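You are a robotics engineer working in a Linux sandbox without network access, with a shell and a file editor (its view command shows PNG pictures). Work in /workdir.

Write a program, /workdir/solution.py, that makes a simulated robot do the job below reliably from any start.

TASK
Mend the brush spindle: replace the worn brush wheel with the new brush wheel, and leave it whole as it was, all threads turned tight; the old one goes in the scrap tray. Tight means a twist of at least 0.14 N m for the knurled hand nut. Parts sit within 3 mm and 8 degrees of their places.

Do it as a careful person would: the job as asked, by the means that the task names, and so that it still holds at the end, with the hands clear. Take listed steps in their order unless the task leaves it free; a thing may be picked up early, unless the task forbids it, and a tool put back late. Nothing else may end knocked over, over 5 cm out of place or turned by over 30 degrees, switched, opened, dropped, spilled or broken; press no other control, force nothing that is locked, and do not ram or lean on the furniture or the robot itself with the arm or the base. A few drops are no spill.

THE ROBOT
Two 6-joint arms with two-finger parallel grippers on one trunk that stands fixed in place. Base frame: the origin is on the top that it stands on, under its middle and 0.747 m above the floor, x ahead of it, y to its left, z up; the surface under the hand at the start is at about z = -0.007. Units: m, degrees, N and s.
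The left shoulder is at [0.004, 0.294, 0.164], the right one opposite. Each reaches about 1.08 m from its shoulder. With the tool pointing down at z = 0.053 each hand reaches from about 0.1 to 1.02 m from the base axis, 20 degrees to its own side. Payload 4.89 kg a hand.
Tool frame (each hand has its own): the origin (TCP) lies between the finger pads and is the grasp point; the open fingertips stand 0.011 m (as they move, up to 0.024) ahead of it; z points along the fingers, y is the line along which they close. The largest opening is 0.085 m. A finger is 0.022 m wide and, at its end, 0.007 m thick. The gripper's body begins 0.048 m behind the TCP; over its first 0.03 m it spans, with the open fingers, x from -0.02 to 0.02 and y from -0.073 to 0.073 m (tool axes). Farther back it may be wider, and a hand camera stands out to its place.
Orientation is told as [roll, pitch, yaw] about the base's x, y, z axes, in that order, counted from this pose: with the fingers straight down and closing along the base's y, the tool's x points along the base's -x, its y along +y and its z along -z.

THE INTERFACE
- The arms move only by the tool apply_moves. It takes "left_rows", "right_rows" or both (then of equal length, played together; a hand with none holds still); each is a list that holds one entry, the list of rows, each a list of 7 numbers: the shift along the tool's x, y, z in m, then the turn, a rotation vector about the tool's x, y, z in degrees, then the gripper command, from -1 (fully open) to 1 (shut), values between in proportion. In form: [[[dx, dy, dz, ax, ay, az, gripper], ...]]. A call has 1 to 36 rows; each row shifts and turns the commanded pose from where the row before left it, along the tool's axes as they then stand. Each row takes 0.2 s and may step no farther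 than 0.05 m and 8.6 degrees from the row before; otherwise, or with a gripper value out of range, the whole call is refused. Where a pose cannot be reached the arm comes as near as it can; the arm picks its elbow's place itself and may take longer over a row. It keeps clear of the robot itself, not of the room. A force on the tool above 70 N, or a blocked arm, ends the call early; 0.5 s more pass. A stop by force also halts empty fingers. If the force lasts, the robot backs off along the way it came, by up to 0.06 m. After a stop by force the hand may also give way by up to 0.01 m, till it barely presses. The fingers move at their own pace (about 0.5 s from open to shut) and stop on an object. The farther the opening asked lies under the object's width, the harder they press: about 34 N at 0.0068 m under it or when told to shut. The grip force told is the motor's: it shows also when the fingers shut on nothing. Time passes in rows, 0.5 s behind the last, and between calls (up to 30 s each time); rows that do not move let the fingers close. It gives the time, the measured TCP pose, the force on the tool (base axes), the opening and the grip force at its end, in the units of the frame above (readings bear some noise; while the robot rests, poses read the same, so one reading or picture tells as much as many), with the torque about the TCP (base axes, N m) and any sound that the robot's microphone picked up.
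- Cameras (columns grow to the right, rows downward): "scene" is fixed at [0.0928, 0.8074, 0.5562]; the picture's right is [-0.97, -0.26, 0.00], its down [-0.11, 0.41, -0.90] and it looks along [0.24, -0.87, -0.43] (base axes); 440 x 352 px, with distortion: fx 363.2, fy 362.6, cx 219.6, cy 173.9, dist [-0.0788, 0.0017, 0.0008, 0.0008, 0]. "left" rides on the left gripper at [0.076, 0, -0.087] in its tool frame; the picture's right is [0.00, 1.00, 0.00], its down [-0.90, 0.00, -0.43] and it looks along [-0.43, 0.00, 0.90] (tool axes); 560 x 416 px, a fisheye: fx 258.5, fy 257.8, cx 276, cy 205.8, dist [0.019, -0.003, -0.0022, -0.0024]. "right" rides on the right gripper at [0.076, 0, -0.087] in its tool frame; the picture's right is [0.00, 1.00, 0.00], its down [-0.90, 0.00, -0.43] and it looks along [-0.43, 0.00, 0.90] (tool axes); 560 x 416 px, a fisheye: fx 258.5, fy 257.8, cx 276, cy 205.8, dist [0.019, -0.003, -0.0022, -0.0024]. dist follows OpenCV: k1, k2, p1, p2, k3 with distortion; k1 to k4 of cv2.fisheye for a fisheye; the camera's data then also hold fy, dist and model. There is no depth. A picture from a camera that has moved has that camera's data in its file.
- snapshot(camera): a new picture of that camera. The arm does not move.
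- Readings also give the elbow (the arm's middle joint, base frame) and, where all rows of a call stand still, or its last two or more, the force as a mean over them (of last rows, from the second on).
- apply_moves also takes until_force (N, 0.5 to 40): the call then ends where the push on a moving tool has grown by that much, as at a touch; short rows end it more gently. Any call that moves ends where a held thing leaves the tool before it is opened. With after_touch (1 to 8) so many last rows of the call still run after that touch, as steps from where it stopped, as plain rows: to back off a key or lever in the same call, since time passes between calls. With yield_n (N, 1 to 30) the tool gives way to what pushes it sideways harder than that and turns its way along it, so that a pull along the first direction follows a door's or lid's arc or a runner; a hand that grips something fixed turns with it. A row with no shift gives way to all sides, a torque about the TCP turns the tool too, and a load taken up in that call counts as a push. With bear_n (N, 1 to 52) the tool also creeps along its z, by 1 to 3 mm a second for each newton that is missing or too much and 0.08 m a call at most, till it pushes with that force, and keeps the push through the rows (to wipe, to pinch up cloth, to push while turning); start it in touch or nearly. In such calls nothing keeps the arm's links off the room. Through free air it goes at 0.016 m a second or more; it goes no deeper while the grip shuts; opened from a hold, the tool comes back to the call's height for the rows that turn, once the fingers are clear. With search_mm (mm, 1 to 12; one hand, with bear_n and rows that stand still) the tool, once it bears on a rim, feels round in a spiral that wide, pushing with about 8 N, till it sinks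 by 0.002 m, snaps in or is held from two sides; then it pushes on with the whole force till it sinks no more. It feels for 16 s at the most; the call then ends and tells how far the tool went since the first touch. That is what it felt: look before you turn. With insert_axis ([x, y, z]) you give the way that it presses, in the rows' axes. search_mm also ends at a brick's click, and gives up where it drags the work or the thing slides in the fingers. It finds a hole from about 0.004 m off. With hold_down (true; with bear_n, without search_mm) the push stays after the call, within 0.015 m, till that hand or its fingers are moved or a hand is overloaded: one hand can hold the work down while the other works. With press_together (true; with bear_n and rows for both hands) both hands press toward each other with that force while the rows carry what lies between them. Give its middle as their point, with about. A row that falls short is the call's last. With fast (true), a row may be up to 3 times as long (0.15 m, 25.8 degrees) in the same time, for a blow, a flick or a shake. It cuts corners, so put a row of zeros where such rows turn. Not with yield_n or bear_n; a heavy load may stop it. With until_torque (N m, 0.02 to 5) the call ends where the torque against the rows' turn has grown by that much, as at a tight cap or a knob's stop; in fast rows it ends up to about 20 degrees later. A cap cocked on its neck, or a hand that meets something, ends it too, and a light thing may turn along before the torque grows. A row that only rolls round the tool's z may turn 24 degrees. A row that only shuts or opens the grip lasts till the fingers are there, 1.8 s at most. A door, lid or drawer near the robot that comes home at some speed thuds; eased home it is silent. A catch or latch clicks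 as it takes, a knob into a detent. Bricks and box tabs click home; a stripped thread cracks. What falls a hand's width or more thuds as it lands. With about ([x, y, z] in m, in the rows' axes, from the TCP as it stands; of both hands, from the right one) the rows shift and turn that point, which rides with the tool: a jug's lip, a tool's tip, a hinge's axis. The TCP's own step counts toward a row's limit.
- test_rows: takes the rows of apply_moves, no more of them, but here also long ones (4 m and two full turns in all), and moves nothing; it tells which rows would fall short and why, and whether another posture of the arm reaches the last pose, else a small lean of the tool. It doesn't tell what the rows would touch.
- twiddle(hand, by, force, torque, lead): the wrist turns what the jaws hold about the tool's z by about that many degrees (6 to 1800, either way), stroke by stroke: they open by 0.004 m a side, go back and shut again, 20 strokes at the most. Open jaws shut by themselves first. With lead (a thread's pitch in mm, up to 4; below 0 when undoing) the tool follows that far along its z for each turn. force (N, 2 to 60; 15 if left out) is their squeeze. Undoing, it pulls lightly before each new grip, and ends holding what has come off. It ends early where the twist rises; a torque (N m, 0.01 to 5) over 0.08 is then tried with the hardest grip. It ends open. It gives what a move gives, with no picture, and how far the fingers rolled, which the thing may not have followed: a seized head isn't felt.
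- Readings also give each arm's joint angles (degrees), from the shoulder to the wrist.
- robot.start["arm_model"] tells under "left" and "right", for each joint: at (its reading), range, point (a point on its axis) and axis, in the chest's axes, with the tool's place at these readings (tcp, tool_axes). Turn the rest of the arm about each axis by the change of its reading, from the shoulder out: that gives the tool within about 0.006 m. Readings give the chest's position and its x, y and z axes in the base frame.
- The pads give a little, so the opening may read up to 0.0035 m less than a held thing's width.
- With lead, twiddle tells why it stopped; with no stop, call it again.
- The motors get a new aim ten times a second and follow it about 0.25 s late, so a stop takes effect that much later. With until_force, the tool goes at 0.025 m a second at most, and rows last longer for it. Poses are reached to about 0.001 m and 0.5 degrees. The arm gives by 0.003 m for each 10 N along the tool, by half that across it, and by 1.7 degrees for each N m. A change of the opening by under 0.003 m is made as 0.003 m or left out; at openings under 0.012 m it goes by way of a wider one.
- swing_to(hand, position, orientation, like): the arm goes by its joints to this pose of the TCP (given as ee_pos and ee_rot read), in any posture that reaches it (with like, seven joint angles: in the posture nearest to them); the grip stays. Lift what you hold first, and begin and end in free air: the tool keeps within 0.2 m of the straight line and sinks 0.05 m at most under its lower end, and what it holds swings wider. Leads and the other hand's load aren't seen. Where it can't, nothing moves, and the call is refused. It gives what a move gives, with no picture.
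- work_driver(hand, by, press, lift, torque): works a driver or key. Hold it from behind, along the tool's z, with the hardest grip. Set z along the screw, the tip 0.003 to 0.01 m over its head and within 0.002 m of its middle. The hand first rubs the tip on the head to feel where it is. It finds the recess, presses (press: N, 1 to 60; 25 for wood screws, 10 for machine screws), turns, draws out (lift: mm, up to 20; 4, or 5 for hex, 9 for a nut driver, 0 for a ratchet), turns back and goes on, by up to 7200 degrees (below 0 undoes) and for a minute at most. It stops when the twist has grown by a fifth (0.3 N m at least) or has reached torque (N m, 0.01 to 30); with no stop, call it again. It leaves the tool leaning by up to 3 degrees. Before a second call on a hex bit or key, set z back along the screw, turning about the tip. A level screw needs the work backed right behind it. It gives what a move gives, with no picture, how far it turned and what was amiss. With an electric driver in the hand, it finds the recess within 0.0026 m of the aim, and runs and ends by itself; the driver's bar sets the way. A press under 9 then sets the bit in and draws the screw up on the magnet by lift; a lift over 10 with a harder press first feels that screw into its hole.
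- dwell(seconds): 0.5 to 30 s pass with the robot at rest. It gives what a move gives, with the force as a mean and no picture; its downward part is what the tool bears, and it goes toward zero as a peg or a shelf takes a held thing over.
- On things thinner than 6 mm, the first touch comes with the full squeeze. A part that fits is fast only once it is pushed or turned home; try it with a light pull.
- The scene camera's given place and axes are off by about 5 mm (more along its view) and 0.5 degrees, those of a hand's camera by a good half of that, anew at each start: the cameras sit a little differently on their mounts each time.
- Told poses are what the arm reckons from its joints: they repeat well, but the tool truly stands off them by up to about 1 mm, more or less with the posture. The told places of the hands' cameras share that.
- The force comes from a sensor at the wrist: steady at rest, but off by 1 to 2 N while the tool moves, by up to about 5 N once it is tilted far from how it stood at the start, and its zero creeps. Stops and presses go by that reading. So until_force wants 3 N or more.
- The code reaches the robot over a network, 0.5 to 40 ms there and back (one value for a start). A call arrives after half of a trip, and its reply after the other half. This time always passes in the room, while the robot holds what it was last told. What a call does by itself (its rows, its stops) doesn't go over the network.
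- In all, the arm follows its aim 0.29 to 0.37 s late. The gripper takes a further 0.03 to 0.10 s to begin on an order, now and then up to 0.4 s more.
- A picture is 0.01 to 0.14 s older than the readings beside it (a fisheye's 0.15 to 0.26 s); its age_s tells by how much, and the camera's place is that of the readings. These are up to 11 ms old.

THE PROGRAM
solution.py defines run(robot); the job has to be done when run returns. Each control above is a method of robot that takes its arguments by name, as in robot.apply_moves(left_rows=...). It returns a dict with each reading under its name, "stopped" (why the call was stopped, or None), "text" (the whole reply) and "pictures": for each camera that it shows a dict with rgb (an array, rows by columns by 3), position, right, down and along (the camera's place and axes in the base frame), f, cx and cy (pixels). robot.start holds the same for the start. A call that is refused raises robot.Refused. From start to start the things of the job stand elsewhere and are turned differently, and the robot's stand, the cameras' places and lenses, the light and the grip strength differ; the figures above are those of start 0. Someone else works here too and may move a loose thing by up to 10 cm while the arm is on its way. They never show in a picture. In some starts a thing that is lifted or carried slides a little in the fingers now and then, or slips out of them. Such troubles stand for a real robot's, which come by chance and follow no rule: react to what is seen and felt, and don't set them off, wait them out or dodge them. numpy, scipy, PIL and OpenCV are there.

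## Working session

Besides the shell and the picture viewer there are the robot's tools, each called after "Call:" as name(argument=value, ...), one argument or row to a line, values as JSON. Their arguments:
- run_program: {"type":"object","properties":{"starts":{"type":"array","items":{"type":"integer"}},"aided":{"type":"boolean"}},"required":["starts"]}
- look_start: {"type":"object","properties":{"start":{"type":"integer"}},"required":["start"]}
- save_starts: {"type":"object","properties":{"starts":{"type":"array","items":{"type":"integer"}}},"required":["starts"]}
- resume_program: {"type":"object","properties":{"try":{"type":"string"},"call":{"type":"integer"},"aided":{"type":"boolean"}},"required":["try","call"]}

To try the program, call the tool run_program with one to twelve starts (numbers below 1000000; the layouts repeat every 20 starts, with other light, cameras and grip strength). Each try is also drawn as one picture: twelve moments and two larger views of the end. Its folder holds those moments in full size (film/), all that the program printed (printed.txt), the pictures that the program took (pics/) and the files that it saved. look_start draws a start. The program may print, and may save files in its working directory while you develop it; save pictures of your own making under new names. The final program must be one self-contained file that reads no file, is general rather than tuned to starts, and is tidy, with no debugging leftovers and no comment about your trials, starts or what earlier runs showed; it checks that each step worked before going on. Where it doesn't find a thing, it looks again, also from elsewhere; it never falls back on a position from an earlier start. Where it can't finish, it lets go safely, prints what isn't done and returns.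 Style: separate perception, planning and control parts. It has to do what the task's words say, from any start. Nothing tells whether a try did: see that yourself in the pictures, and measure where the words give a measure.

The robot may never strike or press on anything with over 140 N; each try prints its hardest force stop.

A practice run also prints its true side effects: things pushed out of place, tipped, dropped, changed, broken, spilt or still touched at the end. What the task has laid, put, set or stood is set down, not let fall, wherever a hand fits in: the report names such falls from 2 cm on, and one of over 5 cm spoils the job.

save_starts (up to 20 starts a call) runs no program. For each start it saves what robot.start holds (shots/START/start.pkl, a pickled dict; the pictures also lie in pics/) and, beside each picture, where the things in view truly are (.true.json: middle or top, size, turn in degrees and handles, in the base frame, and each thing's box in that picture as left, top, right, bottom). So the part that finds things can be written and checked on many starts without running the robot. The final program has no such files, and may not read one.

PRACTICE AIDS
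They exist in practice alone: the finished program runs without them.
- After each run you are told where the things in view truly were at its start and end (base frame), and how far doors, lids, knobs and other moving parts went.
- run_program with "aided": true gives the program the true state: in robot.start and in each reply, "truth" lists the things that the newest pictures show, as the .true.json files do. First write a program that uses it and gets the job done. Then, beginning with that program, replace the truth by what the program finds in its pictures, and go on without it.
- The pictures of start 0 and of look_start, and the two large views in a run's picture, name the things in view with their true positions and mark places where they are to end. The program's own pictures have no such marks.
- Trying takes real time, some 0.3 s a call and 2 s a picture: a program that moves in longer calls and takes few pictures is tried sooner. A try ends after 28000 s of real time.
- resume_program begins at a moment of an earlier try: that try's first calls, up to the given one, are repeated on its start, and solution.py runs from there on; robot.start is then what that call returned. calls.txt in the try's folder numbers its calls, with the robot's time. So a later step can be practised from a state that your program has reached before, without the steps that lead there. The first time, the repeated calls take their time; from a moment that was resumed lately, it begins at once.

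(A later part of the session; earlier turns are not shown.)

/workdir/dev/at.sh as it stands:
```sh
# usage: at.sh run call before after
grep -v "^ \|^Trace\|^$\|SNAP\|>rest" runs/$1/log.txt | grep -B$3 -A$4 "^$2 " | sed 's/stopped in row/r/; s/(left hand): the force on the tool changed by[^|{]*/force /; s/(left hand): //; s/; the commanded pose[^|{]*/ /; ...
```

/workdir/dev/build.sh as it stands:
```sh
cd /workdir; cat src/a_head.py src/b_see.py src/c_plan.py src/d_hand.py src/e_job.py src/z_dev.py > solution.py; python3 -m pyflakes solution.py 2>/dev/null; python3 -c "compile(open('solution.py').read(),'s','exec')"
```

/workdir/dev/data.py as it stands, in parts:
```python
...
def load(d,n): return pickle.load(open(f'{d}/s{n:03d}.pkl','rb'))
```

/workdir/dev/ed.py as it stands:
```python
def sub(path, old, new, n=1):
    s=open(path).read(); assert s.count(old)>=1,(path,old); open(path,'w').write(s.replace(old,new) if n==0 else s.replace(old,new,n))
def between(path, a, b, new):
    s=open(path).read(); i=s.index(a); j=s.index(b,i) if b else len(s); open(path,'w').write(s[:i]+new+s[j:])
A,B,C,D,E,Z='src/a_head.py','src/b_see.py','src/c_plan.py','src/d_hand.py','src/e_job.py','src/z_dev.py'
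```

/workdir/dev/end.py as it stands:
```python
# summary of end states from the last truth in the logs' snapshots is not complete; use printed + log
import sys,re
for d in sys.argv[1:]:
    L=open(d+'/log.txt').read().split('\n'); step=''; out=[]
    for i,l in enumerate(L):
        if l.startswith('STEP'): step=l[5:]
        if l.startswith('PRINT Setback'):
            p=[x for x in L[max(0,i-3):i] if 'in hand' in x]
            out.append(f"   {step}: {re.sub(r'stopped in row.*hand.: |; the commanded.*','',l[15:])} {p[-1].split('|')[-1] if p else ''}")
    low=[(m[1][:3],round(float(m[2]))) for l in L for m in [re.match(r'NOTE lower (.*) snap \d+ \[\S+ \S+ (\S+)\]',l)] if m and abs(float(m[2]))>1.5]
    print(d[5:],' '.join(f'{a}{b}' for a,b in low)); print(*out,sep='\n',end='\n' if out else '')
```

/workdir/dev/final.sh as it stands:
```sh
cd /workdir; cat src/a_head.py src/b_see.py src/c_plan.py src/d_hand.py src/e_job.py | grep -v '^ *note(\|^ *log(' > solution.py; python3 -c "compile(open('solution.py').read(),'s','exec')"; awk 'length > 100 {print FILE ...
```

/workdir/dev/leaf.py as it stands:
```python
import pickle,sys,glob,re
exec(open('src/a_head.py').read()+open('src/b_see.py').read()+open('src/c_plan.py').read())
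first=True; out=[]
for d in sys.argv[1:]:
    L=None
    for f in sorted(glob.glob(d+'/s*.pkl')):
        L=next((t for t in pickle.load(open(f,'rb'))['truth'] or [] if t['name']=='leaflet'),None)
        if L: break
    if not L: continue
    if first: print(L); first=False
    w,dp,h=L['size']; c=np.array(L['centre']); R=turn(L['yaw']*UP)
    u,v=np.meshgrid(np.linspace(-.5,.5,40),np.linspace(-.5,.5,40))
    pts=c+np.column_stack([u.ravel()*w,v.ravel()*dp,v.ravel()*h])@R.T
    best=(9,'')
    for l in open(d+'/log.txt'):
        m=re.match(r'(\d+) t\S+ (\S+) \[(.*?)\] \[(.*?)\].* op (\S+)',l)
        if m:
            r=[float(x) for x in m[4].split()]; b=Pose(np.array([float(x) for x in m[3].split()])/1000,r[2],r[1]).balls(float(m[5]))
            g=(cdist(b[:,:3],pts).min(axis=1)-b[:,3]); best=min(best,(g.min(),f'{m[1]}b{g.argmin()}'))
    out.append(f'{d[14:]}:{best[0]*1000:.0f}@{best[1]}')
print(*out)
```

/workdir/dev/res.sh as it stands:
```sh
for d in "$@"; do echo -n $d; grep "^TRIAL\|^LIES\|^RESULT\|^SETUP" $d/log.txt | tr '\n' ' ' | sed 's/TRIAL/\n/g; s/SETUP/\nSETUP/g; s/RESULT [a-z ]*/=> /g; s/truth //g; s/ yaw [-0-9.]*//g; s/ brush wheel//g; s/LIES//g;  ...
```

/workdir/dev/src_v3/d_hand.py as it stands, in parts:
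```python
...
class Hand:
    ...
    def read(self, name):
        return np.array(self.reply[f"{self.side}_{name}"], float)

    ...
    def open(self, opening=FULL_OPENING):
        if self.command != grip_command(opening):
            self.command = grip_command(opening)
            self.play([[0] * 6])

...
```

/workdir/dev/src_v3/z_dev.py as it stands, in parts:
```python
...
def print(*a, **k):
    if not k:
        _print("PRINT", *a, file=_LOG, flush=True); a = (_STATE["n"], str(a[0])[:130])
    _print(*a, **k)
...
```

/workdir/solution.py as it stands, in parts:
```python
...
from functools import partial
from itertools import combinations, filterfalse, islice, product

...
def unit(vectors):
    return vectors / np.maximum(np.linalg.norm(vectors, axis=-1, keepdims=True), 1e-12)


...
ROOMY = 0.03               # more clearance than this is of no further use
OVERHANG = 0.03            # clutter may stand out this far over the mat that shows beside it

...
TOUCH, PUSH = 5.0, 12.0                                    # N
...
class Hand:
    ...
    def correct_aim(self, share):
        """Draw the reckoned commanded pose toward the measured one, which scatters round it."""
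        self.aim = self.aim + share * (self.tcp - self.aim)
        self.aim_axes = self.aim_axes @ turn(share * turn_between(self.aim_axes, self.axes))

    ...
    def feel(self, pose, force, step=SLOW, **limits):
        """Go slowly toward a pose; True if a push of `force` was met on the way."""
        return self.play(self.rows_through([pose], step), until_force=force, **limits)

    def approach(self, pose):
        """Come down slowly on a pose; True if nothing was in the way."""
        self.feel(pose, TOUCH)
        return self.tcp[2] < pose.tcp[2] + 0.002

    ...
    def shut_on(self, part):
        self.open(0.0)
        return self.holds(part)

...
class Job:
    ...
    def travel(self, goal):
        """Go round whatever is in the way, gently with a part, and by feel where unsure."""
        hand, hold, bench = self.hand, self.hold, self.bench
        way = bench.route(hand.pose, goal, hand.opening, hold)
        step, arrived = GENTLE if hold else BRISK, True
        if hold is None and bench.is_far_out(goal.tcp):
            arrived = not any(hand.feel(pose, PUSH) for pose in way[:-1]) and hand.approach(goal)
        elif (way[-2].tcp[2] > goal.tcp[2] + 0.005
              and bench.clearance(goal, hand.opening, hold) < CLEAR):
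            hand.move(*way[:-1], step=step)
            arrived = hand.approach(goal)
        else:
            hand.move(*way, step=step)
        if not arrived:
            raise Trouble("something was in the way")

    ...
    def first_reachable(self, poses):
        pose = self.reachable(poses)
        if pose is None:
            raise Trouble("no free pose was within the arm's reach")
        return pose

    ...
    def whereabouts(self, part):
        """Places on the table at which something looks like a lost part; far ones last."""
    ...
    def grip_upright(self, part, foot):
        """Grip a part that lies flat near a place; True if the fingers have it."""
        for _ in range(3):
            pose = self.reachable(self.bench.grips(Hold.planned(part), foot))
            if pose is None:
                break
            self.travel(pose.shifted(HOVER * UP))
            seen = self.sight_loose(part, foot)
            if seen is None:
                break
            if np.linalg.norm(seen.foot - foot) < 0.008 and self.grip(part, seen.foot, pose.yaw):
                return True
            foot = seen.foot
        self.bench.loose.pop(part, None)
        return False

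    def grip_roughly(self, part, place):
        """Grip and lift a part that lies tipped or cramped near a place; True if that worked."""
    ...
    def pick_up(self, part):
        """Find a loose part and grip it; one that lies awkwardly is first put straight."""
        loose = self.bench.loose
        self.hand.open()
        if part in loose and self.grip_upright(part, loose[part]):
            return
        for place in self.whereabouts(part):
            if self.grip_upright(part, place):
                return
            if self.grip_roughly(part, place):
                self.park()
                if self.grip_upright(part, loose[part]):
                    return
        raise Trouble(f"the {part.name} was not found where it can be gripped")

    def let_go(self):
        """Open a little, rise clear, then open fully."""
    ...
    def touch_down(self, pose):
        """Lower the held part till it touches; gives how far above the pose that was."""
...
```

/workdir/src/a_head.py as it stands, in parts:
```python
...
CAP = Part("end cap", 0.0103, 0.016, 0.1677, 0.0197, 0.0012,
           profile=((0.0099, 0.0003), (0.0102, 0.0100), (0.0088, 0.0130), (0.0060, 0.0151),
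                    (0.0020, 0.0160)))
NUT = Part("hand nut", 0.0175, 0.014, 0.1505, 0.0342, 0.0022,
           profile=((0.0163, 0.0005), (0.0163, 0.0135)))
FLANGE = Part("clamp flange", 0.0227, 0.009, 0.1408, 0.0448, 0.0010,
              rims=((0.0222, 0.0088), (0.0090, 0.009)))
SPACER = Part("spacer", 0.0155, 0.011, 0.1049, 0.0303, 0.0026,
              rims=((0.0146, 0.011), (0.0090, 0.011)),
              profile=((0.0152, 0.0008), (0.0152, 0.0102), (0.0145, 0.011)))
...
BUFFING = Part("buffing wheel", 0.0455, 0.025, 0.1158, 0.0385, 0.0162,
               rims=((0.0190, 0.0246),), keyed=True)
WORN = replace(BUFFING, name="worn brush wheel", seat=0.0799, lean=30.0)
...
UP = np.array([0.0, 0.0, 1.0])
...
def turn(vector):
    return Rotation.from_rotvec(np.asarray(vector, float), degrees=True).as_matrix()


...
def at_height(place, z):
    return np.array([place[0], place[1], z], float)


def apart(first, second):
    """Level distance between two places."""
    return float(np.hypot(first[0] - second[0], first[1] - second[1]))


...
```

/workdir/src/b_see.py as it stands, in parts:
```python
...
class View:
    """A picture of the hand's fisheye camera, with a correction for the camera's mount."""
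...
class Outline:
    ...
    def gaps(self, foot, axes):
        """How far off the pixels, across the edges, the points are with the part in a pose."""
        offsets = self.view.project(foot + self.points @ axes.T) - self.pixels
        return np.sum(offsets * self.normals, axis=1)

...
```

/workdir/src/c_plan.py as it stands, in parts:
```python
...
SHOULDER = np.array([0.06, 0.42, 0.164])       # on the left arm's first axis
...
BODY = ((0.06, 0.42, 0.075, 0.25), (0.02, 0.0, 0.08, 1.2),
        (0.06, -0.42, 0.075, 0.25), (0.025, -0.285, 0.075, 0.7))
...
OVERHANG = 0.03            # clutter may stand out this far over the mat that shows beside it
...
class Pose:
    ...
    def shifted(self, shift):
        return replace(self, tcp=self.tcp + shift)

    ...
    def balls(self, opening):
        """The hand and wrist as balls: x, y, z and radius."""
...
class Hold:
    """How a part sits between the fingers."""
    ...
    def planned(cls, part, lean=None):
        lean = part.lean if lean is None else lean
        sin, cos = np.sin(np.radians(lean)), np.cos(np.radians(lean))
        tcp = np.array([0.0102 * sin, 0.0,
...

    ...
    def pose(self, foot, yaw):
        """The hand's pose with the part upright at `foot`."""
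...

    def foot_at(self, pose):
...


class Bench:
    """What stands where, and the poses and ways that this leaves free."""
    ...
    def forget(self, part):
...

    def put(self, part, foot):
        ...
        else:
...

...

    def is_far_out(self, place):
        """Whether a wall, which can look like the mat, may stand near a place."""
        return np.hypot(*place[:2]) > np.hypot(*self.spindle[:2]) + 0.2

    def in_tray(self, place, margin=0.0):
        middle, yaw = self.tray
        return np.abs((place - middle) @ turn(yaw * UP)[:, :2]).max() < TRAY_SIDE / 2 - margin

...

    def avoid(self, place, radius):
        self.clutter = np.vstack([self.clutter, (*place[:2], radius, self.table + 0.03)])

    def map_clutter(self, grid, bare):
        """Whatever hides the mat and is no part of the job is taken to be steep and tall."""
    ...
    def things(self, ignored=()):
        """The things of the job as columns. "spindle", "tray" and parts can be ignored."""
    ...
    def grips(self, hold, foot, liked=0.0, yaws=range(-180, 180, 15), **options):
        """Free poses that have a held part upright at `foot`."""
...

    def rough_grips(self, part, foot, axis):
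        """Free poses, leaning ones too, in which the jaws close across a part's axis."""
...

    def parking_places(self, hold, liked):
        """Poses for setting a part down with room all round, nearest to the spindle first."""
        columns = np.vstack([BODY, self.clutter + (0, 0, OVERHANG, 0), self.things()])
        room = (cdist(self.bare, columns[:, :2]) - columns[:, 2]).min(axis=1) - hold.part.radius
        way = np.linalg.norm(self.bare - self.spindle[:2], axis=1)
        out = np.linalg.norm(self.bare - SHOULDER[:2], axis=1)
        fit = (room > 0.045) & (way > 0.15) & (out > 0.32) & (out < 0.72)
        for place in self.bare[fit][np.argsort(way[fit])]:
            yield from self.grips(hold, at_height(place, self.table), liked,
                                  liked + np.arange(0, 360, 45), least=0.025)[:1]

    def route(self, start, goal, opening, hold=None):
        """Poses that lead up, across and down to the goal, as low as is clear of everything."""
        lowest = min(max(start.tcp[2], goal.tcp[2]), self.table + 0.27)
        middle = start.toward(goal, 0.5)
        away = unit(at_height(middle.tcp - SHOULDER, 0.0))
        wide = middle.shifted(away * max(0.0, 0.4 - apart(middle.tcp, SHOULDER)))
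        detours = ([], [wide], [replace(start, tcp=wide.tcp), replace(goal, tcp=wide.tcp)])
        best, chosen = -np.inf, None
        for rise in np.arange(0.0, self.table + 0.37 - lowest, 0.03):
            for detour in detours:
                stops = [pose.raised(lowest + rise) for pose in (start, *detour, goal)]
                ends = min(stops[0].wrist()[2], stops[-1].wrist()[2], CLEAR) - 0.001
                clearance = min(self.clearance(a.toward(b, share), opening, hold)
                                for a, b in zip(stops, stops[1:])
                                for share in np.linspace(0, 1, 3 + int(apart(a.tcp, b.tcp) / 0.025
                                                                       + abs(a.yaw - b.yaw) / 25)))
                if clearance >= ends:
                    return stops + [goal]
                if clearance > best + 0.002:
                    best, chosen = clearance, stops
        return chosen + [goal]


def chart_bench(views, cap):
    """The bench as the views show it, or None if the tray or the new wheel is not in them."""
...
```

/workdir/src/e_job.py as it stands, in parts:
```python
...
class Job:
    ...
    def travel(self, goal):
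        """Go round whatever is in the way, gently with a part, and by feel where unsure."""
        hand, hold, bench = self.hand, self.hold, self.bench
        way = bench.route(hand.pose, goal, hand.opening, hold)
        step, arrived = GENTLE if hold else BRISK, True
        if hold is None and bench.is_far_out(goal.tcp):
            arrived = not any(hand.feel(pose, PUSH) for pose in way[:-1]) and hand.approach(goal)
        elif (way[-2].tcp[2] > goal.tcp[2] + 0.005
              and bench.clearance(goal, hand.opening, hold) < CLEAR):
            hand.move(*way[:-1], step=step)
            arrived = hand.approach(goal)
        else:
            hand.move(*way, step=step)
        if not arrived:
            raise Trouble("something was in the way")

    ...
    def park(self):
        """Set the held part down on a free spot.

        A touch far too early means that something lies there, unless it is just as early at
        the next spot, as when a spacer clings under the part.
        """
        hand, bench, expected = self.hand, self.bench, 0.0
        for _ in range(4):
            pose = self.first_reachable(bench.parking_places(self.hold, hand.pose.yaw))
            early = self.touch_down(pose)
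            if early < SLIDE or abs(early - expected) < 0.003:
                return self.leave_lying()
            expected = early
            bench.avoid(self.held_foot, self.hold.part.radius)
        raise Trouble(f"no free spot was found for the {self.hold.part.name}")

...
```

```bash
cd /workdir && sh dev/res.sh runs/033* | cut -c1-75; python3 dev/end.py runs/033_start1 | cut -c1-130; grep -n "^NOTE\|^TIPPED\|^STEP\|^PRINT" runs/033_start1/log.txt | sed -n '14,32p' | cut -c1-150
```

```text
runs/033_start1
runs/033_start10
 plate edge new 185  [419 3 27] tilt 2 => True 272 [272 -100 6] tilt 0 
 plate spacer 286  [393 120 19] tilt 0 => True 350 [330 241 -1] tilt 0 
 in tray spacer 364  [445 -53 3] tilt 0 => True 400 [311 40 -1] tilt 0 
 plate edge flange 416  [476 6 9] tilt 32 => True 492 [231 101 -2] tilt 0 
SETUP FAILED edge spacer stopped in row 12 (left hand): the held thing left
 plate edge spacer 537  [436 12 9] tilt 65 => False 671 None 

runs/033_start6
 plate spacer 184  None => True 304 [271 -20 0] tilt 0 
SETUP FAILED plate edge new something was in the way 
 in tray spacer 346  [401 -101 4] tilt 0 => True 382 [410 -1 0] tilt 0 
 edge spacer 398  [330 626 0] tilt 180 => True 551 [411 1 0] tilt 180 
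 plate edge flange 565  [415 159 11] tilt 35 => True 627 [231 -220 -1] tilt
 plate edge spacer 642  [400 187 10] tilt 128 => True 723 [410 1 0] tilt 18
 edge spacer 739  [319 641 0] tilt 0 => True 891 [411 0 0] tilt 0 

runs/033_start9
 plate edge flange 221  [371 -17 7] tilt 31 => True 289 [570 360 -3] tilt 0
 plate edge new 307  [402 2 17] tilt 18 => False 345 [656 340 312] tilt 18 
SETUP FAILED edge spacer no free pose was within the arm's reach 
 plate spacer 380  [252 67 18] tilt 0 => True 445 [192 -201 -2] tilt 0 
SETUP FAILED edge spacer no free pose was within the arm's reach 
 plate edge spacer 471  [254 17 7] tilt 60 => True 574 [190 -201 -2] tilt 1
 in tray spacer 588  [377 -125 2] tilt 180 => True 625 [350 280 -2] tilt 18

033_start1 
   take off the buffing wheel: the buffing wheel slipped out of the fingers  in hand [178.2 -62.6 15.1] t0
   take off the buffing wheel: the buffing wheel was not found where it can be gripped 
   take off the buffing wheel: the buffing wheel was not found where it can be gripped 
   take off the buffing wheel: the buffing wheel was not found where it can be gripped 
   take off the buffing wheel: the buffing wheel was not found where it can be gripped 
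   take off the buffing wheel: the buffing wheel was not found where it can be gripped 
   take off the buffing wheel: the buffing wheel was not found where it can be gripped 
   take off the buffing wheel: the buffing wheel was not found where it can be gripped 
143:STEP take off the buffing wheel
147:NOTE spindle buffing wheel snap 16 [0.0 -0.0 0.0] sup 0.78 vs truth [-0.2 -0.1 0.9] tilt 0 yaw -142.0
161:NOTE set buffing wheel snap 17 [0.1 -1.5 9.5] sup 0.00 vs truth [0.0 3.5 48.5] tilt 0 yaw -136.0
166:PRINT Setback: the buffing wheel slipped out of the fingers
173:NOTE spindle spacer snap 18 [0.0 0.5 0.0] sup 0.69 vs truth [-0.3 0.4 0.0] tilt 0 yaw -142.0
177:NOTE spindle buffing wheel snap 19 UNSEEN
181:NOTE spindle buffing wheel snap 20 UNSEEN
185:NOTE spindle buffing wheel snap 21 UNSEEN
207:TIPPED buffing wheel [271.3 -106.2 -2.4] 25 3 ('[270.9 -111.9 -1.9]', '[-0.01 0.03 1.00]', 0.88) truth [271 -111 10] tilt 0 yaw -136.0
232:TIPPED buffing wheel [273.8 -106.2 -2.4] 31 3 ('[270.8 -111.5 -1.9]', '[-0.03 0.02 1.00]', 0.88) truth [271 -111 10] tilt 0 yaw -136.0
233:PRINT Setback: the buffing wheel was not found where it can be gripped
238:NOTE spindle spacer snap 34 [0.3 0.1 0.0] sup 0.71 vs truth [-0.0 0.1 0.0] tilt 0 yaw -142.0
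242:NOTE spindle buffing wheel snap 35 UNSEEN
246:NOTE spindle buffing wheel snap 36 [-7.0 -10.3 0.0] sup 0.60 vs truth [151.7 159.7 115.9] tilt 0 yaw -136.0
250:NOTE spindle buffing wheel snap 37 UNSEEN
272:TIPPED buffing wheel [271.3 -106.2 -2.4] 41 3 ('[271.0 -111.7 -2.1]', '[-0.04 0.02 1.00]', 0.93) truth [271 -111 10] tilt 0 yaw -136.0
297:TIPPED buffing wheel [273.8 -106.2 -2.4] 47 3 ('[270.8 -111.6 -2.1]', '[-0.03 0.03 1.00]', 0.89) truth [271 -111 10] tilt 0 yaw -136.0
298:PRINT Setback: the buffing wheel was not found where it can be gripped
303:NOTE spindle spacer snap 50 [0.1 0.5 0.0] sup 0.74 vs truth [-0.2 0.4 0.0] tilt 0 yaw -142.0
```

```bash
cd /workdir && sed -n '194,210p' runs/033_start1/log.txt | grep -v "SNAP\|>rest" | cut -c1-130; echo; sh dev/at.sh 033_start9 345 11 0 | cut -c1-170; python3 dev/leaf.py runs/033_start9 | tail -1
```

```text
174 TEST every row is in reach
175 t280.6 grip_roughly>sight_tipped>travel>move [270.7 -106.2 88.3] [0.0 0.2 0.0] F [0.0 -0.2 0.6] Tz 0.0 op 0.0849 0.1   
178 TEST every row is in reach
179 t285.0 grip_roughly>sight_tipped>travel>move [270.8 -106.6 87.3] [0.1 0.2 89.9] F [0.6 0.3 0.1] Tz 0.0 op 0.0849 0.0   
182 TEST every row is in reach
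183 t293.7 grip_roughly>sight_tipped>travel>move [270.8 -106.5 87.4] [-0.1 -0.1 179.9] F [0.4 -0.2 0.5] Tz 0.0 op 0.0849 0.1   
TIPPED buffing wheel [271.3 -106.2 -2.4] 25 3 ('[270.9 -111.9 -1.9]', '[-0.01 0.03 1.00]', 0.88) truth [271 -111 10] tilt 0 yaw -1
186 t304.7 whereabouts>look_round>travel>move [480.7 -19.7 359.6] [0.0 0.3 0.0] F [0.3 -0.3 0.0] Tz -0.02 op 0.0849 0.0   

332 t544.7 travel>move [404.8 -3.0 94.5] [0.0 30.1 -59.8] F [-0.3 -0.9 -0.3] Tz -0.03 op 0.0848 0.0 
NOTE table new brush wheel snap 50 [0.1 0.1 0.0] sup 0.96 vs truth [0.3 -1.3 -1.3] tilt 18 yaw -96.0
335 t546.8 grip>move [405.0 -3.2 74.4] [0.0 30.2 -59.8] F [-0.5 -0.8 -0.3] Tz 0.0 op 0.0848 0.0 
338 t549.0 grip>open [404.9 -3.2 74.6] [0.0 30.1 -60.3] F [-0.4 -0.7 -0.1] Tz -0.01 op 0.0568 0.1 
339 t550.9 approach>feel [405.0 -3.3 44.2] [0.0 30.2 -60.3] F [-0.2 -1.0 0.1] Tz 0.0 op 0.0568 0.1 
340 t552.6 shut_on>open [405.0 -3.4 44.4] [0.0 30.1 -60.3] F [-0.4 -0.9 0.3] Tz -0.02 op 0.0388 30.6 
341 TEST every row is in reach
342 t561.7 travel>move [484.5 100.9 344.6] [0.0 30.1 -60.3] F [-0.7 -1.0 -0.7] Tz -0.04 op 0.0384 30.4 | in hand [-2.1 -0.0 1.1] t18
343 t567.6 travel>move [659.9 332.7 345.2] [-0.3 30.2 -60.7] F [-0.7 -1.2 -0.5] Tz -0.04 op 0.0384 29.9 STOP r 27 the arm was blocked (hand on something outside) {'the le
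PRINT Setback: r 27 the arm was blocked (hand on something outside) 
344 TEST every row is in reach
345 t568.7 travel>move [659.8 333.1 339.2] [-0.4 30.2 -60.7] F [-0.4 -1.1 -0.5] Tz -0.01 op 0.0384 30.3 STOP r 3 the arm was blocked {'the left wrist leant on something, 
9:-12@355b7
```

```bash
cd /workdir && python3 - <<'EOF'
exec(open('dev/ed.py').read())
sub(C,'''    def avoid(self, place, radius):
        self.clutter = np.vstack([self.clutter, (*place[:2], radius, self.table + 0.03)])

''','')
between(C,'    def is_far_out(self','    def in_tray(self','''    def far_out(self, places):
        """How far places lie in the zone where a wall, which can look like the mat, may stand."""
        ahead, aside = (places[..., :2] - self.spindle[:2]).T
        return np.maximum(ahead + 0.3 * np.abs(aside) - 0.22, 0.0)

''')
between(C,'    def parking_places(self','    def route(self','''    def parking_places(self, hold, liked, avoided=()):
        """Poses for setting a part down with room all round, nearest to the spindle first."""
        columns = np.vstack([BODY, self.clutter + (0, 0, OVERHANG, 0), self.things(),
                             *[(x, y, hold.part.radius, z) for x, y, z in avoided]])
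        room = (cdist(self.bare, columns[:, :2]) - columns[:, 2]).min(axis=1) - hold.part.radius
        way = np.linalg.norm(self.bare - self.spindle[:2], axis=1)
        out = np.linalg.norm(self.bare - SHOULDER[:2], axis=1)
        fit = (room > 0.045) & (way > 0.15) & (out > 0.32) & (out < 0.72)
        cost = way + 5 * self.far_out(self.bare)
        for place in self.bare[fit][np.argsort(cost[fit])]:
            yield from self.grips(hold, at_height(place, self.table), liked,
                                  liked + np.arange(0, 360, 45), least=0.025)[:1]

''')
s=open(E).read().replace('bench.is_far_out','bench.far_out'); open(E,'w').write(s)
sub(E,'''        hand, bench, expected = self.hand, self.bench, 0.0
''','''        hand, bench, expected, tried = self.hand, self.bench, 0.0, []
''')
sub(E,'parking_places(self.hold, hand.pose.yaw))','parking_places(self.hold, hand.pose.yaw, tried))')
sub(E,'''            bench.avoid(self.held_foot, self.hold.part.radius)
''','''            tried.append(self.held_foot)
''')
EOF
cat > dev/parks.py <<'EOF'
import pickle,sys,glob,re
exec(open('src/a_head.py').read()+open('src/b_see.py').read()+open('src/c_plan.py').read())
for d in sorted(glob.glob('runs/029*')+glob.glob('runs/031_start7[89]')+glob.glob('runs/031_start8*')+glob.glob('runs/026_start4[2-5]')+['runs/033_start9']):
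    A=[pickle.load(open(f,'rb')) for f in sorted(glob.glob(d+'/s*.pkl'))[:40]]
    L=next(t for p in A for t in p['truth'] or [] if t['name']=='leaflet')
    w,dp,h=L['size']; u,v=np.meshgrid(np.linspace(-.5,.5,40),np.linspace(-.5,.5,40))
    pts=np.array(L['centre'])+np.column_stack([u.ravel()*w,v.ravel()*dp,v.ravel()*h])@turn(L['yaw']*UP).T
    b=chart_bench([View(p,A[12]['mount']) for p in A[:3]],A[12]['spindle']+CAP.seat*UP); out=[]; gaps=[]; far=[]; ways=[]
    for part in (CAP,NUT,FLANGE,BUFFING,SPACER,WORN):
        hold=Hold.planned(part); b.forget(part); pose=next(b.parking_places(hold,0.0),None)
        if pose is None: out.append('NONE '+part.name); continue
        f=hold.foot_at(pose); b.put(part,f); far.append(b.far_out(f)); ways.append(apart(f,b.spindle))
        gaps.append(min((cdist(q[:,:3],pts).min(axis=1)-q[:,3]).min() for z in np.arange(0,.2,.02) for q in [pose.shifted(z*UP).balls(.085 if z>.04 else .06)]))
    print(d[14:],'way',*[round(100*x) for x in ways[2:]],'far',*[round(100*float(x)) for x in far[2:]],'leaf',round(1000*min(gaps)),*out)
EOF
python3 dev/parks.py
```

```text
42 way 32 33 21 64 far 0 3 0 0 leaf 51
43 way 16 26 23 37 far 0 0 0 2 leaf 67
44 way 22 30 41 73 far 0 0 3 0 leaf 72
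45 way 29 50 23 60 far 0 0 0 0 leaf 76
46 way 16 36 17 28 far 0 0 0 0 leaf 71
47 way 25 36 47 58 far 0 0 0 0 leaf 84
48 way 24 40 20 28 far 0 0 0 0 leaf 64
49 way 32 59 33 42 far 0 0 0 14 leaf 52
50 way 16 24 23 33 far 0 0 0 0 leaf 100
51 way 22 30 24 32 far 0 0 1 1 leaf 96
52 way 16 27 16 30 far 0 0 0 0 leaf 62
53 way 16 26 20 29 far 0 0 0 0 leaf 93
54 way 16 23 19 31 far 0 0 0 0 leaf 63
55 way 16 22 16 26 far 0 0 0 0 leaf 128
56 way 15 19 16 29 far 0 0 0 0 leaf 53
57 way 29 34 16 32 far 0 0 0 0 leaf 73
78 way 15 19 20 27 far 0 0 0 0 leaf 103
79 way 16 19 16 30 far 0 0 0 0 leaf 49
80 way 21 40 15 52 far 0 0 0 0 leaf 73
81 way 15 23 20 26 far 0 0 0 0 leaf 70
9 way 24 35 28 55 far 0 0 0 0 leaf 53
```

```bash
cd /workdir && python3 - <<'EOF'
exec(open('dev/ed.py').read())
sub(C,'(room > 0.045) & (way > 0.15) & (out > 0.32)','(room > 0.038) & (way > 0.15) & (out > 0.29)')
EOF
python3 dev/parks.py | tr '\n' ';'
```

```text
42 way 27 32 35 19 far 0 0 2 0 leaf 50;43 way 15 26 15 37 far 0 0 0 0 leaf 72;44 way 15 28 19 40 far 0 0 0 0 leaf 72;45 way 23 31 37 43 far 0 0 0 0 leaf 49;46 way 16 28 15 23 far 0 0 0 0 leaf 53;47 way 20 35 22 48 far 0 0 0 0 leaf 98;48 way 16 16 22 27 far 0 0 0 0 leaf 44;49 way 30 35 33 51 far 0 0 0 0 leaf 68;50 way 16 24 20 27 far 0 0 0 0 leaf 100;51 way 19 26 26 34 far 0 0 0 0 leaf 138;52 way 16 20 23 30 far 0 0 0 0 leaf 57;53 way 16 25 16 26 far 0 0 0 0 leaf 71;54 way 16 18 16 22 far 0 0 0 0 leaf 63;55 way 15 20 15 22 far 0 0 0 0 leaf 128;56 way 15 15 16 24 far 0 0 0 0 leaf 59;57 way 16 29 20 26 far 0 0 0 0 leaf 78;78 way 15 16 20 25 far 0 0 0 0 leaf 103;79 way 15 17 16 24 far 0 0 0 0 leaf 49;80 way 15 24 24 36 far 0 0 0 0 leaf 73;81 way 15 21 18 25 far 0 0 0 0 leaf 135;9 way 22 31 26 22 far 0 0 0 0 leaf 52;
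```

```bash
cd /workdir && python3 - <<'EOF'
exec(open('src/a_head.py').read()+open('src/b_see.py').read()+open('src/c_plan.py').read())
b=Bench(np.array([0.45,0.0,0.0]),0)
for part in (CAP,BUFFING):
    print(part.name,*[f"{r}:{len(b.grips(Hold.planned(part),f))}/{len(b.rough_grips(part,f,UP))}" for r in (0.15,0.17,0.19,0.22,0.76,0.8,0.82) for f in [at_height(SHOULDER+r*np.array([.6,-.8,0]),0)]])
EOF
sh dev/final.sh; sh dev/build.sh
```

```text
end cap 0.15:0/10 0.17:0/16 0.19:0/20 0.22:0/24 0.76:20/71 0.8:20/64 0.82:20/66
buffing wheel 0.15:0/12 0.17:0/16 0.19:0/20 0.22:0/24 0.76:20/74 0.8:20/67 0.82:20/70
1644 solution.py
```

```bash
cd /workdir && cat > dev/z_inward.py <<'EOF'

_steps = Job.steps
def _shove(job):
    hand, bench = job.hand, job.bench
    for part in (CAP, NUT, BUFFING):
        hold, foot = Hold.planned(part, 30.0), bench.loose[part]
        spots = [at_height(SHOULDER + turn(a * UP) @ (0.215, 0, 0), foot[2]) for a in range(-80, 60, 10)]
        spots = [s for s in spots if all(apart(s, f) > p.radius + part.radius + 0.015 for p, f in list(bench.loose.items()) + _MOVED)]
        pose = job.first_reachable(bench.grips(hold, foot))
        job.travel(pose.shifted(0.05 * UP)); hand.open(part.width + 0.018); hand.approach(pose); hand.shut_on(part)
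        job.hold = hold; bench.forget(part)
        job.touch_down(job.first_reachable(bench.grips(hold, spots[0]))); job.let_go()
        _MOVED.append((part, spots[0])); bench.put(part, spots[0])
    for part, spot in _MOVED:
        bench.put(part, spot + 0.08 * unit(at_height(spot - SHOULDER, 0)))
_MOVED = []
def _steps2(self):
    steps = list(_steps(self))
    return steps[:8] + [("shove", partial(_shove, self))] + steps[8:]
Job.steps = _steps2
EOF
cat dev/z_inward.py >> solution.py; rm -rf dev/src_v4; cp -r src dev/src_v4
```

```text
(no output)
```

Call:
run_program(
  starts=[2,9,14],
  aided=true,
)

```text
start 2: the program ran to its end; ended at 1344 s after 671 calls; force stops 0; side effects: none; picture: runs/034_start2/film.png
truly, at the start (base frame, m): spindle stand middle [0.209, 0.055, 0.088], turned -79.0 degrees; black brush wheel middle [0.209, 0.055, 0.056], turned -79.0 degrees; new brush wheel middle [0.337, 0.188, 0.013], turned 160.0 degrees; buffing wheel middle [0.209, 0.055, 0.128], turned -79.0 degrees; clamp flange middle [0.209, 0.055, 0.145], turned -79.0 degrees; knurled hand nut middle [0.209, 0.055, 0.158], turned -79.0 degrees; end cap middle [0.209, 0.055, 0.176], turned -79.0 degrees; worn brush wheel middle [0.209, 0.055, 0.092], turned -79.0 degrees; scrap tray inside top [0.33, -0.124, 0.004], turned -105.0 degrees; leaflet middle [0.589, 0.084, 0.133], turned -80.0 degrees; scrap tray middle [0.33, -0.124, 0.011], turned -105.0 degrees; bearing oil bottle cap middle [0.668, -0.387, 0.119], turned -84.0 degrees
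truly, at the end (base frame, m): spindle stand middle [0.209, 0.055, 0.088], turned -79.0 degrees; black brush wheel middle [0.209, 0.055, 0.056], turned -79.0 degrees; new brush wheel middle [0.209, 0.055, 0.092], turned 164.0 degrees; buffing wheel middle [0.209, 0.055, 0.128], turned 41.0 degrees; clamp flange middle [0.209, 0.056, 0.145], turned -150.0 degrees; knurled hand nut middle [0.209, 0.055, 0.158], turned -129.0 degrees; end cap middle [0.209, 0.055, 0.176], turned -83.0 degrees; worn brush wheel middle [0.331, -0.124, 0.017], turned -76.0 degrees; scrap tray inside top [0.33, -0.124, 0.004], turned -105.0 degrees; scrap tray middle [0.33, -0.124, 0.011], turned -105.0 degrees; leaflet middle [0.589, 0.084, 0.133], turned -80.0 degrees
178 Setback: something was in the way
532 Setback: something was in the way
586 Setback: the end cap was not found where it can be gripped
671 The spindle is mended and the worn wheel lies in the scrap tray.
671 robot 1343.5 s, real 1261 s, calls 671

start 9: the program ran to its end; ended at 2000 s after 1076 calls; force stops 0; side effects: none; picture: runs/034_start9/film.png
truly, at the start (base frame, m): spindle stand middle [0.312, 0.054, 0.08], turned -51.0 degrees; black brush wheel middle [0.312, 0.054, 0.049], turned -51.0 degrees; new brush wheel middle [0.263, 0.246, 0.005], turned -49.0 degrees; buffing wheel middle [0.312, 0.054, 0.12], turned -51.0 degrees; clamp flange middle [0.312, 0.054, 0.137], turned -51.0 degrees; knurled hand nut middle [0.312, 0.054, 0.15], turned -51.0 degrees; end cap middle [0.312, 0.054, 0.168], turned -51.0 degrees; worn brush wheel middle [0.312, 0.054, 0.084], turned -51.0 degrees; scrap tray inside top [0.332, -0.131, -0.004], turned -80.0 degrees; leaflet middle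 [0.591, 0.044, 0.125], turned -85.0 degrees; bearing oil bottle cap middle [0.773, -0.377, 0.112], turned -78.0 degrees; scrap tray middle [0.332, -0.131, 0.003], turned -80.0 degrees
truly, at the end (base frame, m): spindle stand middle [0.312, 0.054, 0.08], turned -51.0 degrees; black brush wheel middle [0.313, 0.054, 0.049], turned -50.0 degrees; new brush wheel middle [0.313, 0.055, 0.085], turned -50.0 degrees; brass spacer middle [0.313, 0.054, 0.103], turned -51.0 degrees; buffing wheel middle [0.151, -0.099, 0.005], turned -45.0 degrees; clamp flange middle [0.391, 0.26, -0.003], turned -6.0 degrees; knurled hand nut middle [0.168, 0.235, -0.001], turned 37.0 degrees; end cap middle [0.098, 0.209, 0.0], turned -133.0 degrees; worn brush wheel middle [0.332, -0.13, 0.009], turned -50.0 degrees; scrap tray inside top [0.332, -0.131, -0.004], turned -80.0 degrees; scrap tray middle [0.332, -0.131, 0.003], turned -80.0 degrees; leaflet middle [0.591, 0.044, 0.125], turned -85.0 degrees
344 Setback: the buffing wheel was not found where it can be gripped
447 Setback: the buffing wheel was not found where it can be gripped
552 Setback: the buffing wheel was not found where it can be gripped
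656 Setback: the buffing wheel was not found where it can be gripped
760 Setback: the buffing wheel was not found where it can be gripped
864 Setback: the buffing wheel was not found where it can be gripped
968 Setback: the buffing wheel was not found where it can be gripped
1072 Setback: the buffing wheel was not found where it can be gripped
1076 Not done: fit the spacer and the buffing wheel; fit the clamp flange; screw the hand nut tight; press the end cap on; make sure th
1076 robot 2000.2 s, real 1507 s, calls 1076

start 14: the program ran to its end; ended at 1321 s after 734 calls; force stops 0; side effects: none; picture: runs/034_start14/film.png
truly, at the start (base frame, m): spindle stand middle [0.368, 0.116, 0.08], turned -110.0 degrees; black brush wheel middle [0.368, 0.116, 0.048], turned -110.0 degrees; new brush wheel middle [0.357, 0.322, 0.004], turned 152.0 degrees; buffing wheel middle [0.368, 0.116, 0.12], turned -110.0 degrees; clamp flange middle [0.368, 0.116, 0.137], turned -110.0 degrees; knurled hand nut middle [0.368, 0.116, 0.149], turned -110.0 degrees; end cap middle [0.368, 0.116, 0.168], turned -110.0 degrees; worn brush wheel middle [0.368, 0.116, 0.084], turned -110.0 degrees; scrap tray inside top [0.277, -0.105, -0.004], turned -89.0 degrees; leaflet middle [0.68, 0.091, 0.124], turned -105.0 degrees
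truly, at the end (base frame, m): spindle stand middle [0.368, 0.116, 0.08], turned -110.0 degrees; black brush wheel middle [0.368, 0.116, 0.048], turned -109.0 degrees; new brush wheel middle [0.368, 0.116, 0.084], turned 128.0 degrees; buffing wheel middle [0.368, 0.116, 0.12], turned 129.0 degrees; clamp flange middle [0.368, 0.116, 0.137], turned -138.0 degrees; knurled hand nut middle [0.368, 0.116, 0.149], turned 110.0 degrees; end cap middle [0.098, 0.209, 0.0], turned 39.0 degrees; worn brush wheel middle [0.278, -0.109, 0.008], turned -106.0 degrees; scrap tray inside top [0.277, -0.105, -0.004], turned -89.0 degrees; scrap tray middle [0.277, -0.105, 0.003], turned -89.0 degrees; leaflet middle [0.68, 0.091, 0.124], turned -105.0 degrees
500 Setback: the end cap was not found where it can be gripped
533 Setback: the end cap was not found where it can be gripped
566 Setback: the end cap was not found where it can be gripped
599 Setback: the end cap was not found where it can be gripped
632 Setback: the end cap was not found where it can be gripped
665 Setback: the end cap was not found where it can be gripped
698 Setback: the end cap was not found where it can be gripped
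731 Setback: the end cap was not found where it can be gripped
734 Not done: press the end cap on; make sure that the worn brush wheel is still in the tray
734 robot 1321.2 s, real 1211 s, calls 734
```

```bash
cd /workdir; f() { grep "^NOTE table\|^TIPPED\|^STEP\|^PRINT\|^NOTE set" runs/$1/log.txt | sed -n '/STEP shove/,$p' | sed -n "$2" | sed 's/vs truth.*//; s/NOTE //' | tr -d "'" | cut -c1-135; echo; }; f 034_start9 5,14p; f 034_start14 '/STEP press/,+5p'; f 034_start2 '/STEP press/,+12p'; sh dev/at.sh 034_start2 178 2 0 | cut -c1-150; sh dev/at.sh 034_start2 532 1 0 | cut -c1-150; grep TEST runs/034_start9/log.txt | grep -v "every row" | sed -n '1p;8p' | cut -c1-200
```

```text
STEP fit the spacer and the buffing wheel
table spacer snap 34 [-0.1 0.0 0.0] sup 0.81 
table buffing wheel snap 37 [-68.5 39.7 0.0] sup 0.81 
TIPPED buffing wheel [247.5 310.3 -8.2] 41 3 ([247.2 311.7 -7.8], [-0.01 0.02 1.00], 0.86) truth [248 312 5] tilt 0 yaw -46.0
set buffing wheel snap 43 [1.8 1.1 -1.5] sup 0.00 
table buffing wheel snap 44 [0.1 0.9 1.5] sup 0.83 
PRINT Setback: the buffing wheel was not found where it can be gripped
TIPPED buffing wheel [151.8 -97.0 -8.2] 56 3 ([150.7 -98.9 -8.0], [-0.02 0.01 1.00], 0.85) truth [152 -99 5] tilt 0 yaw -46.0
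set buffing wheel snap 58 [0.8 -1.2 -1.5] sup 0.00 
table buffing wheel snap 59 [-0.6 -1.5 1.5] sup 0.89 

STEP press the end cap on
table end cap snap 63 [-13.5 79.7 0.0] sup 0.97 
PRINT Setback: the end cap was not found where it can be gripped
PRINT Setback: the end cap was not found where it can be gripped
PRINT Setback: the end cap was not found where it can be gripped
PRINT Setback: the end cap was not found where it can be gripped

STEP press the end cap on
table end cap snap 64 [-12.2 78.7 0.0] sup 1.00 
PRINT Setback: something was in the way
TIPPED end cap [284.0 -104.6 0.1] 78 3 None truth [99 208 8] tilt 0 yaw -83.0
PRINT Setback: the end cap was not found where it can be gripped
TIPPED end cap [98.3 207.9 0.1] 88 2 ([99.2 207.6 0.3], [-0.03 0.06 1.00], 1.0) truth [99 208 8] tilt 0 yaw -83.0
set end cap snap 89 [0.5 -0.3 -1.4] sup 0.00 
table end cap snap 90 [0.1 -0.8 1.4] sup 1.00 
table end cap snap 91 [0.3 0.1 0.0] sup 0.96 
STEP make sure that the worn brush wheel is still in the tray
PRINT The spindle is mended and the worn wheel lies in the scrap tray.
PRINT robot 1343.5 s, real 1261 s, calls 671

176 t306.4 look_round>travel><genexpr>>feel [346.8 318.3 271.5] [0.0 0.1 -0.9] F [0.1 0.1 -0.1] Tz 0.0 op 0.0853 0.1 
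177 t308.8 look_round>travel><genexpr>>feel [359.9 361.2 272.6] [0.3 0.0 0.0] F [0.2 -0.2 0.1] Tz 0.01 op 0.0853 0.0 
178 t316.2 approach>feel [359.0 360.8 442.5] [0.3 0.0 0.0] F [0.3 0.1 -0.2] Tz -0.02 op 0.0853 0.1 
531 t1032.1 look_round>travel><genexpr>>feel [481.5 -18.7 271.7] [0.0 0.0 0.1] F [-0.3 0.0 -0.1] Tz 0.0 op 0.0853 0.0 
532 t1036.3 approach>feel [481.2 -18.5 362.3] [0.0 -0.1 0.1] F [0.1 0.1 -0.3] Tz -0.01 op 0.0853 0.0 
```

```bash
cd /workdir && python3 - <<'EOF'
exec(open('dev/ed.py').read())
sub(E,'''            arrived = not any(hand.feel(pose, PUSH) for pose in way[:-1]) and hand.approach(goal)
''','''            arrived = not any(hand.feel(pose, TOUCH if pose is goal else PUSH) for pose in way)
            hand.correct_aim(0.5)
''')
sub(E,'''            foot = seen.foot
        self.bench.loose.pop(part, None)
        return False
''','''            foot = seen.foot
        return False
''')
sub(E,'''        if part in loose and self.grip_upright(part, loose[part]):
            return
        for place in self.whereabouts(part):
            if self.grip_upright(part, place):
                return
            if self.grip_roughly(part, place):
''','''        last_seen = [loose[part]] if part in loose else []
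        for place in chain(last_seen, self.whereabouts(part)):
            if self.grip_upright(part, place):
                return
            if self.grip_roughly(part, loose.pop(part, place)):
''')
sub(A,'import combinations,','import chain, combinations,')
sub(C,'''        ahead, aside = (places[..., :2] - self.spindle[:2]).T
        return np.maximum(ahead + 0.3 * np.abs(aside) - 0.22, 0.0)
''','''        ahead = places[..., 0] + 0.3 * np.abs(places[..., 1] - self.spindle[1])
        return np.maximum(ahead - max(self.spindle[0] + 0.22, FREE_AHEAD), 0.0)
''')
sub(C,'''OVERHANG = 0.03 ''','''FREE_AHEAD = 0.5           # no wall stands nearer to the robot than this
OVERHANG = 0.03 ''')
sub(C,'''        for place in self.bare[fit][np.argsort(cost[fit])]:
            yield from self.grips(hold, at_height(place, self.table), liked,
                                  liked + np.arange(0, 360, 45), least=0.025)[:1]
''','''        for place in self.bare[fit][np.argsort(cost[fit])]:
            grips = partial(self.grips, foot=at_height(place, self.table), liked=liked,
                            yaws=liked + np.arange(0, 360, 45), least=0.025)
            if grips(Hold.planned(hold.part)):
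                yield from grips(hold)[:1]
''')
sub(C,'"""Poses for setting a part down with room all round, nearest to the spindle first."""','"""Poses for setting a part down with room to take it again, nearest places first."""')
EOF
python3 dev/parks.py | tr '\n' ';' | cut -c1-400; echo; sh dev/final.sh; sh dev/build.sh; cat dev/z_inward.py >> solution.py
```

```text
42 way 27 32 35 19 far 0 0 0 0 leaf 47;43 way 15 26 15 37 far 0 0 0 0 leaf 72;44 way 15 28 19 40 far 0 0 0 0 leaf 72;45 way 23 31 37 41 far 0 0 0 0 leaf 22;46 way 16 28 15 23 far 0 0 0 0 leaf 53;47 way 20 35 22 48 far 0 0 0 0 leaf 98;48 way 16 16 22 27 far 0 0 0 0 leaf 44;49 way 30 35 32 51 far 0 0 0 0 leaf 46;50 way 16 24 20 27 far 0 0 0 0 leaf 100;51 way 19 25 22 30 far 0 0 0 0 leaf 103;52 way 1

1646 solution.py
```

Call:
run_program(
  starts=[2,9,14],
  aided=true,
)

```text
start 2: the program ran to its end; ended at 1822 s after 1065 calls; force stops 0; side effects: none; picture: runs/035_start2/film.png
truly, at the start (base frame, m): spindle stand middle [0.209, 0.055, 0.088], turned -79.0 degrees; black brush wheel middle [0.209, 0.055, 0.056], turned -79.0 degrees; new brush wheel middle [0.337, 0.188, 0.013], turned 160.0 degrees; buffing wheel middle [0.209, 0.055, 0.128], turned -79.0 degrees; clamp flange middle [0.209, 0.055, 0.145], turned -79.0 degrees; knurled hand nut middle [0.209, 0.055, 0.158], turned -79.0 degrees; end cap middle [0.209, 0.055, 0.176], turned -79.0 degrees; worn brush wheel middle [0.209, 0.055, 0.092], turned -79.0 degrees; scrap tray inside top [0.33, -0.124, 0.004], turned -105.0 degrees; leaflet middle [0.589, 0.084, 0.133], turned -80.0 degrees; scrap tray middle [0.33, -0.124, 0.011], turned -105.0 degrees; bearing oil bottle cap middle [0.668,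 -0.387, 0.119], turned -84.0 degrees
truly, at the end (base frame, m): spindle stand middle [0.208, 0.055, 0.088], turned -79.0 degrees; black brush wheel middle [0.208, 0.055, 0.056], turned -79.0 degrees; new brush wheel middle [0.337, 0.188, 0.013], turned 160.0 degrees; buffing wheel middle [0.208, 0.055, 0.128], turned -79.0 degrees; clamp flange middle [0.208, 0.055, 0.145], turned -79.0 degrees; knurled hand nut middle [0.208, 0.055, 0.158], turned -79.0 degrees; end cap middle [0.295, -0.017, 0.01], turned 90.0 degrees; worn brush wheel middle [0.208, 0.055, 0.092], turned -79.0 degrees; scrap tray inside top [0.33, -0.124, 0.004], turned -105.0 degrees; scrap tray middle [0.33, -0.124, 0.011], turned -105.0 degrees; leaflet middle [0.589, 0.084, 0.133], turned -80.0 degrees
48 Setback: stopped in row 27 (left hand): the held thing left the tool; the commanded pose is now the measured one
199 Setback: the end cap was not found where it can be gripped
350 Setback: the end cap was not found where it can be gripped
501 Setback: the end cap was not found where it can be gripped
630 Setback: the end cap was not found where it can be gripped
775 Setback: the end cap was not found where it can be gripped
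917 Setback: the end cap was not found where it can be gripped
1061 Setback: the end cap was not found where it can be gripped
1065 Not done: take off the end cap; take off the hand nut; take off the clamp flange; take off the buffing wheel; take off the spacer;
1065 robot 1821.6 s, real 1094 s, calls 1065

start 9: the program ran to its end; ended at 404 s after 246 calls; force stops 0; side effects: none; picture: runs/035_start9/film.png
truly, at the start (base frame, m): spindle stand middle [0.312, 0.054, 0.08], turned -51.0 degrees; black brush wheel middle [0.312, 0.054, 0.049], turned -51.0 degrees; new brush wheel middle [0.263, 0.246, 0.005], turned -49.0 degrees; buffing wheel middle [0.312, 0.054, 0.12], turned -51.0 degrees; clamp flange middle [0.312, 0.054, 0.137], turned -51.0 degrees; knurled hand nut middle [0.312, 0.054, 0.15], turned -51.0 degrees; end cap middle [0.312, 0.054, 0.168], turned -51.0 degrees; worn brush wheel middle [0.312, 0.054, 0.084], turned -51.0 degrees; scrap tray inside top [0.332, -0.131, -0.004], turned -80.0 degrees; leaflet middle [0.591, 0.044, 0.125], turned -85.0 degrees; bearing oil bottle cap middle [0.773, -0.377, 0.112], turned -78.0 degrees; scrap tray middle [0.332, -0.131, 0.003], turned -80.0 degrees
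truly, at the end (base frame, m): spindle stand middle [0.312, 0.054, 0.08], turned -51.0 degrees; black brush wheel middle [0.312, 0.054, 0.049], turned -51.0 degrees; new brush wheel middle [0.313, 0.055, 0.085], turned -50.0 degrees; brass spacer middle [0.21, -0.181, -0.002], turned -50.0 degrees; buffing wheel middle [0.352, 0.361, 0.005], turned -50.0 degrees; clamp flange middle [0.391, 0.26, -0.003], turned -5.0 degrees; knurled hand nut middle [0.171, 0.119, -0.001], turned 54.0 degrees; end cap middle [0.414, 0.126, 0.0], turned -57.0 degrees; worn brush wheel middle [0.333, -0.132, 0.009], turned -50.0 degrees; scrap tray inside top [0.332, -0.131, -0.004], turned -80.0 degrees; scrap tray middle [0.332, -0.131, 0.003], turned -80.0 degrees; leaflet middle [0.591, 0.044, 0.125], turned -85.0 degrees
240 Setback: the end cap slipped out of the fingers
246 FAILED
246 robot 404.2 s, real 395 s, calls 246

start 14: the program ran to its end; ended at 854 s after 522 calls; force stops 0; side effects: none; picture: runs/035_start14/film.png
truly, at the start (base frame, m): spindle stand middle [0.368, 0.116, 0.08], turned -110.0 degrees; black brush wheel middle [0.368, 0.116, 0.048], turned -110.0 degrees; new brush wheel middle [0.357, 0.322, 0.004], turned 152.0 degrees; buffing wheel middle [0.368, 0.116, 0.12], turned -110.0 degrees; clamp flange middle [0.368, 0.116, 0.137], turned -110.0 degrees; knurled hand nut middle [0.368, 0.116, 0.149], turned -110.0 degrees; end cap middle [0.368, 0.116, 0.168], turned -110.0 degrees; worn brush wheel middle [0.368, 0.116, 0.084], turned -110.0 degrees; scrap tray inside top [0.277, -0.105, -0.004], turned -89.0 degrees; leaflet middle [0.68, 0.091, 0.124], turned -105.0 degrees
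truly, at the end (base frame, m): spindle stand middle [0.368, 0.116, 0.08], turned -110.0 degrees; black brush wheel middle [0.367, 0.116, 0.048], turned -110.0 degrees; new brush wheel middle [0.368, 0.116, 0.084], turned 129.0 degrees; buffing wheel middle [0.368, 0.116, 0.12], turned 129.0 degrees; clamp flange middle [0.369, 0.116, 0.137], turned -138.0 degrees; knurled hand nut middle [0.368, 0.116, 0.149], turned 111.0 degrees; end cap middle [0.368, 0.116, 0.168], turned 83.0 degrees; worn brush wheel middle [0.28, -0.104, 0.008], turned -106.0 degrees; scrap tray inside top [0.277, -0.105, -0.004], turned -89.0 degrees; scrap tray middle [0.277, -0.105, 0.003], turned -89.0 degrees
522 The spindle is mended and the worn wheel lies in the scrap tray.
522 robot 853.9 s, real 902 s, calls 522
```

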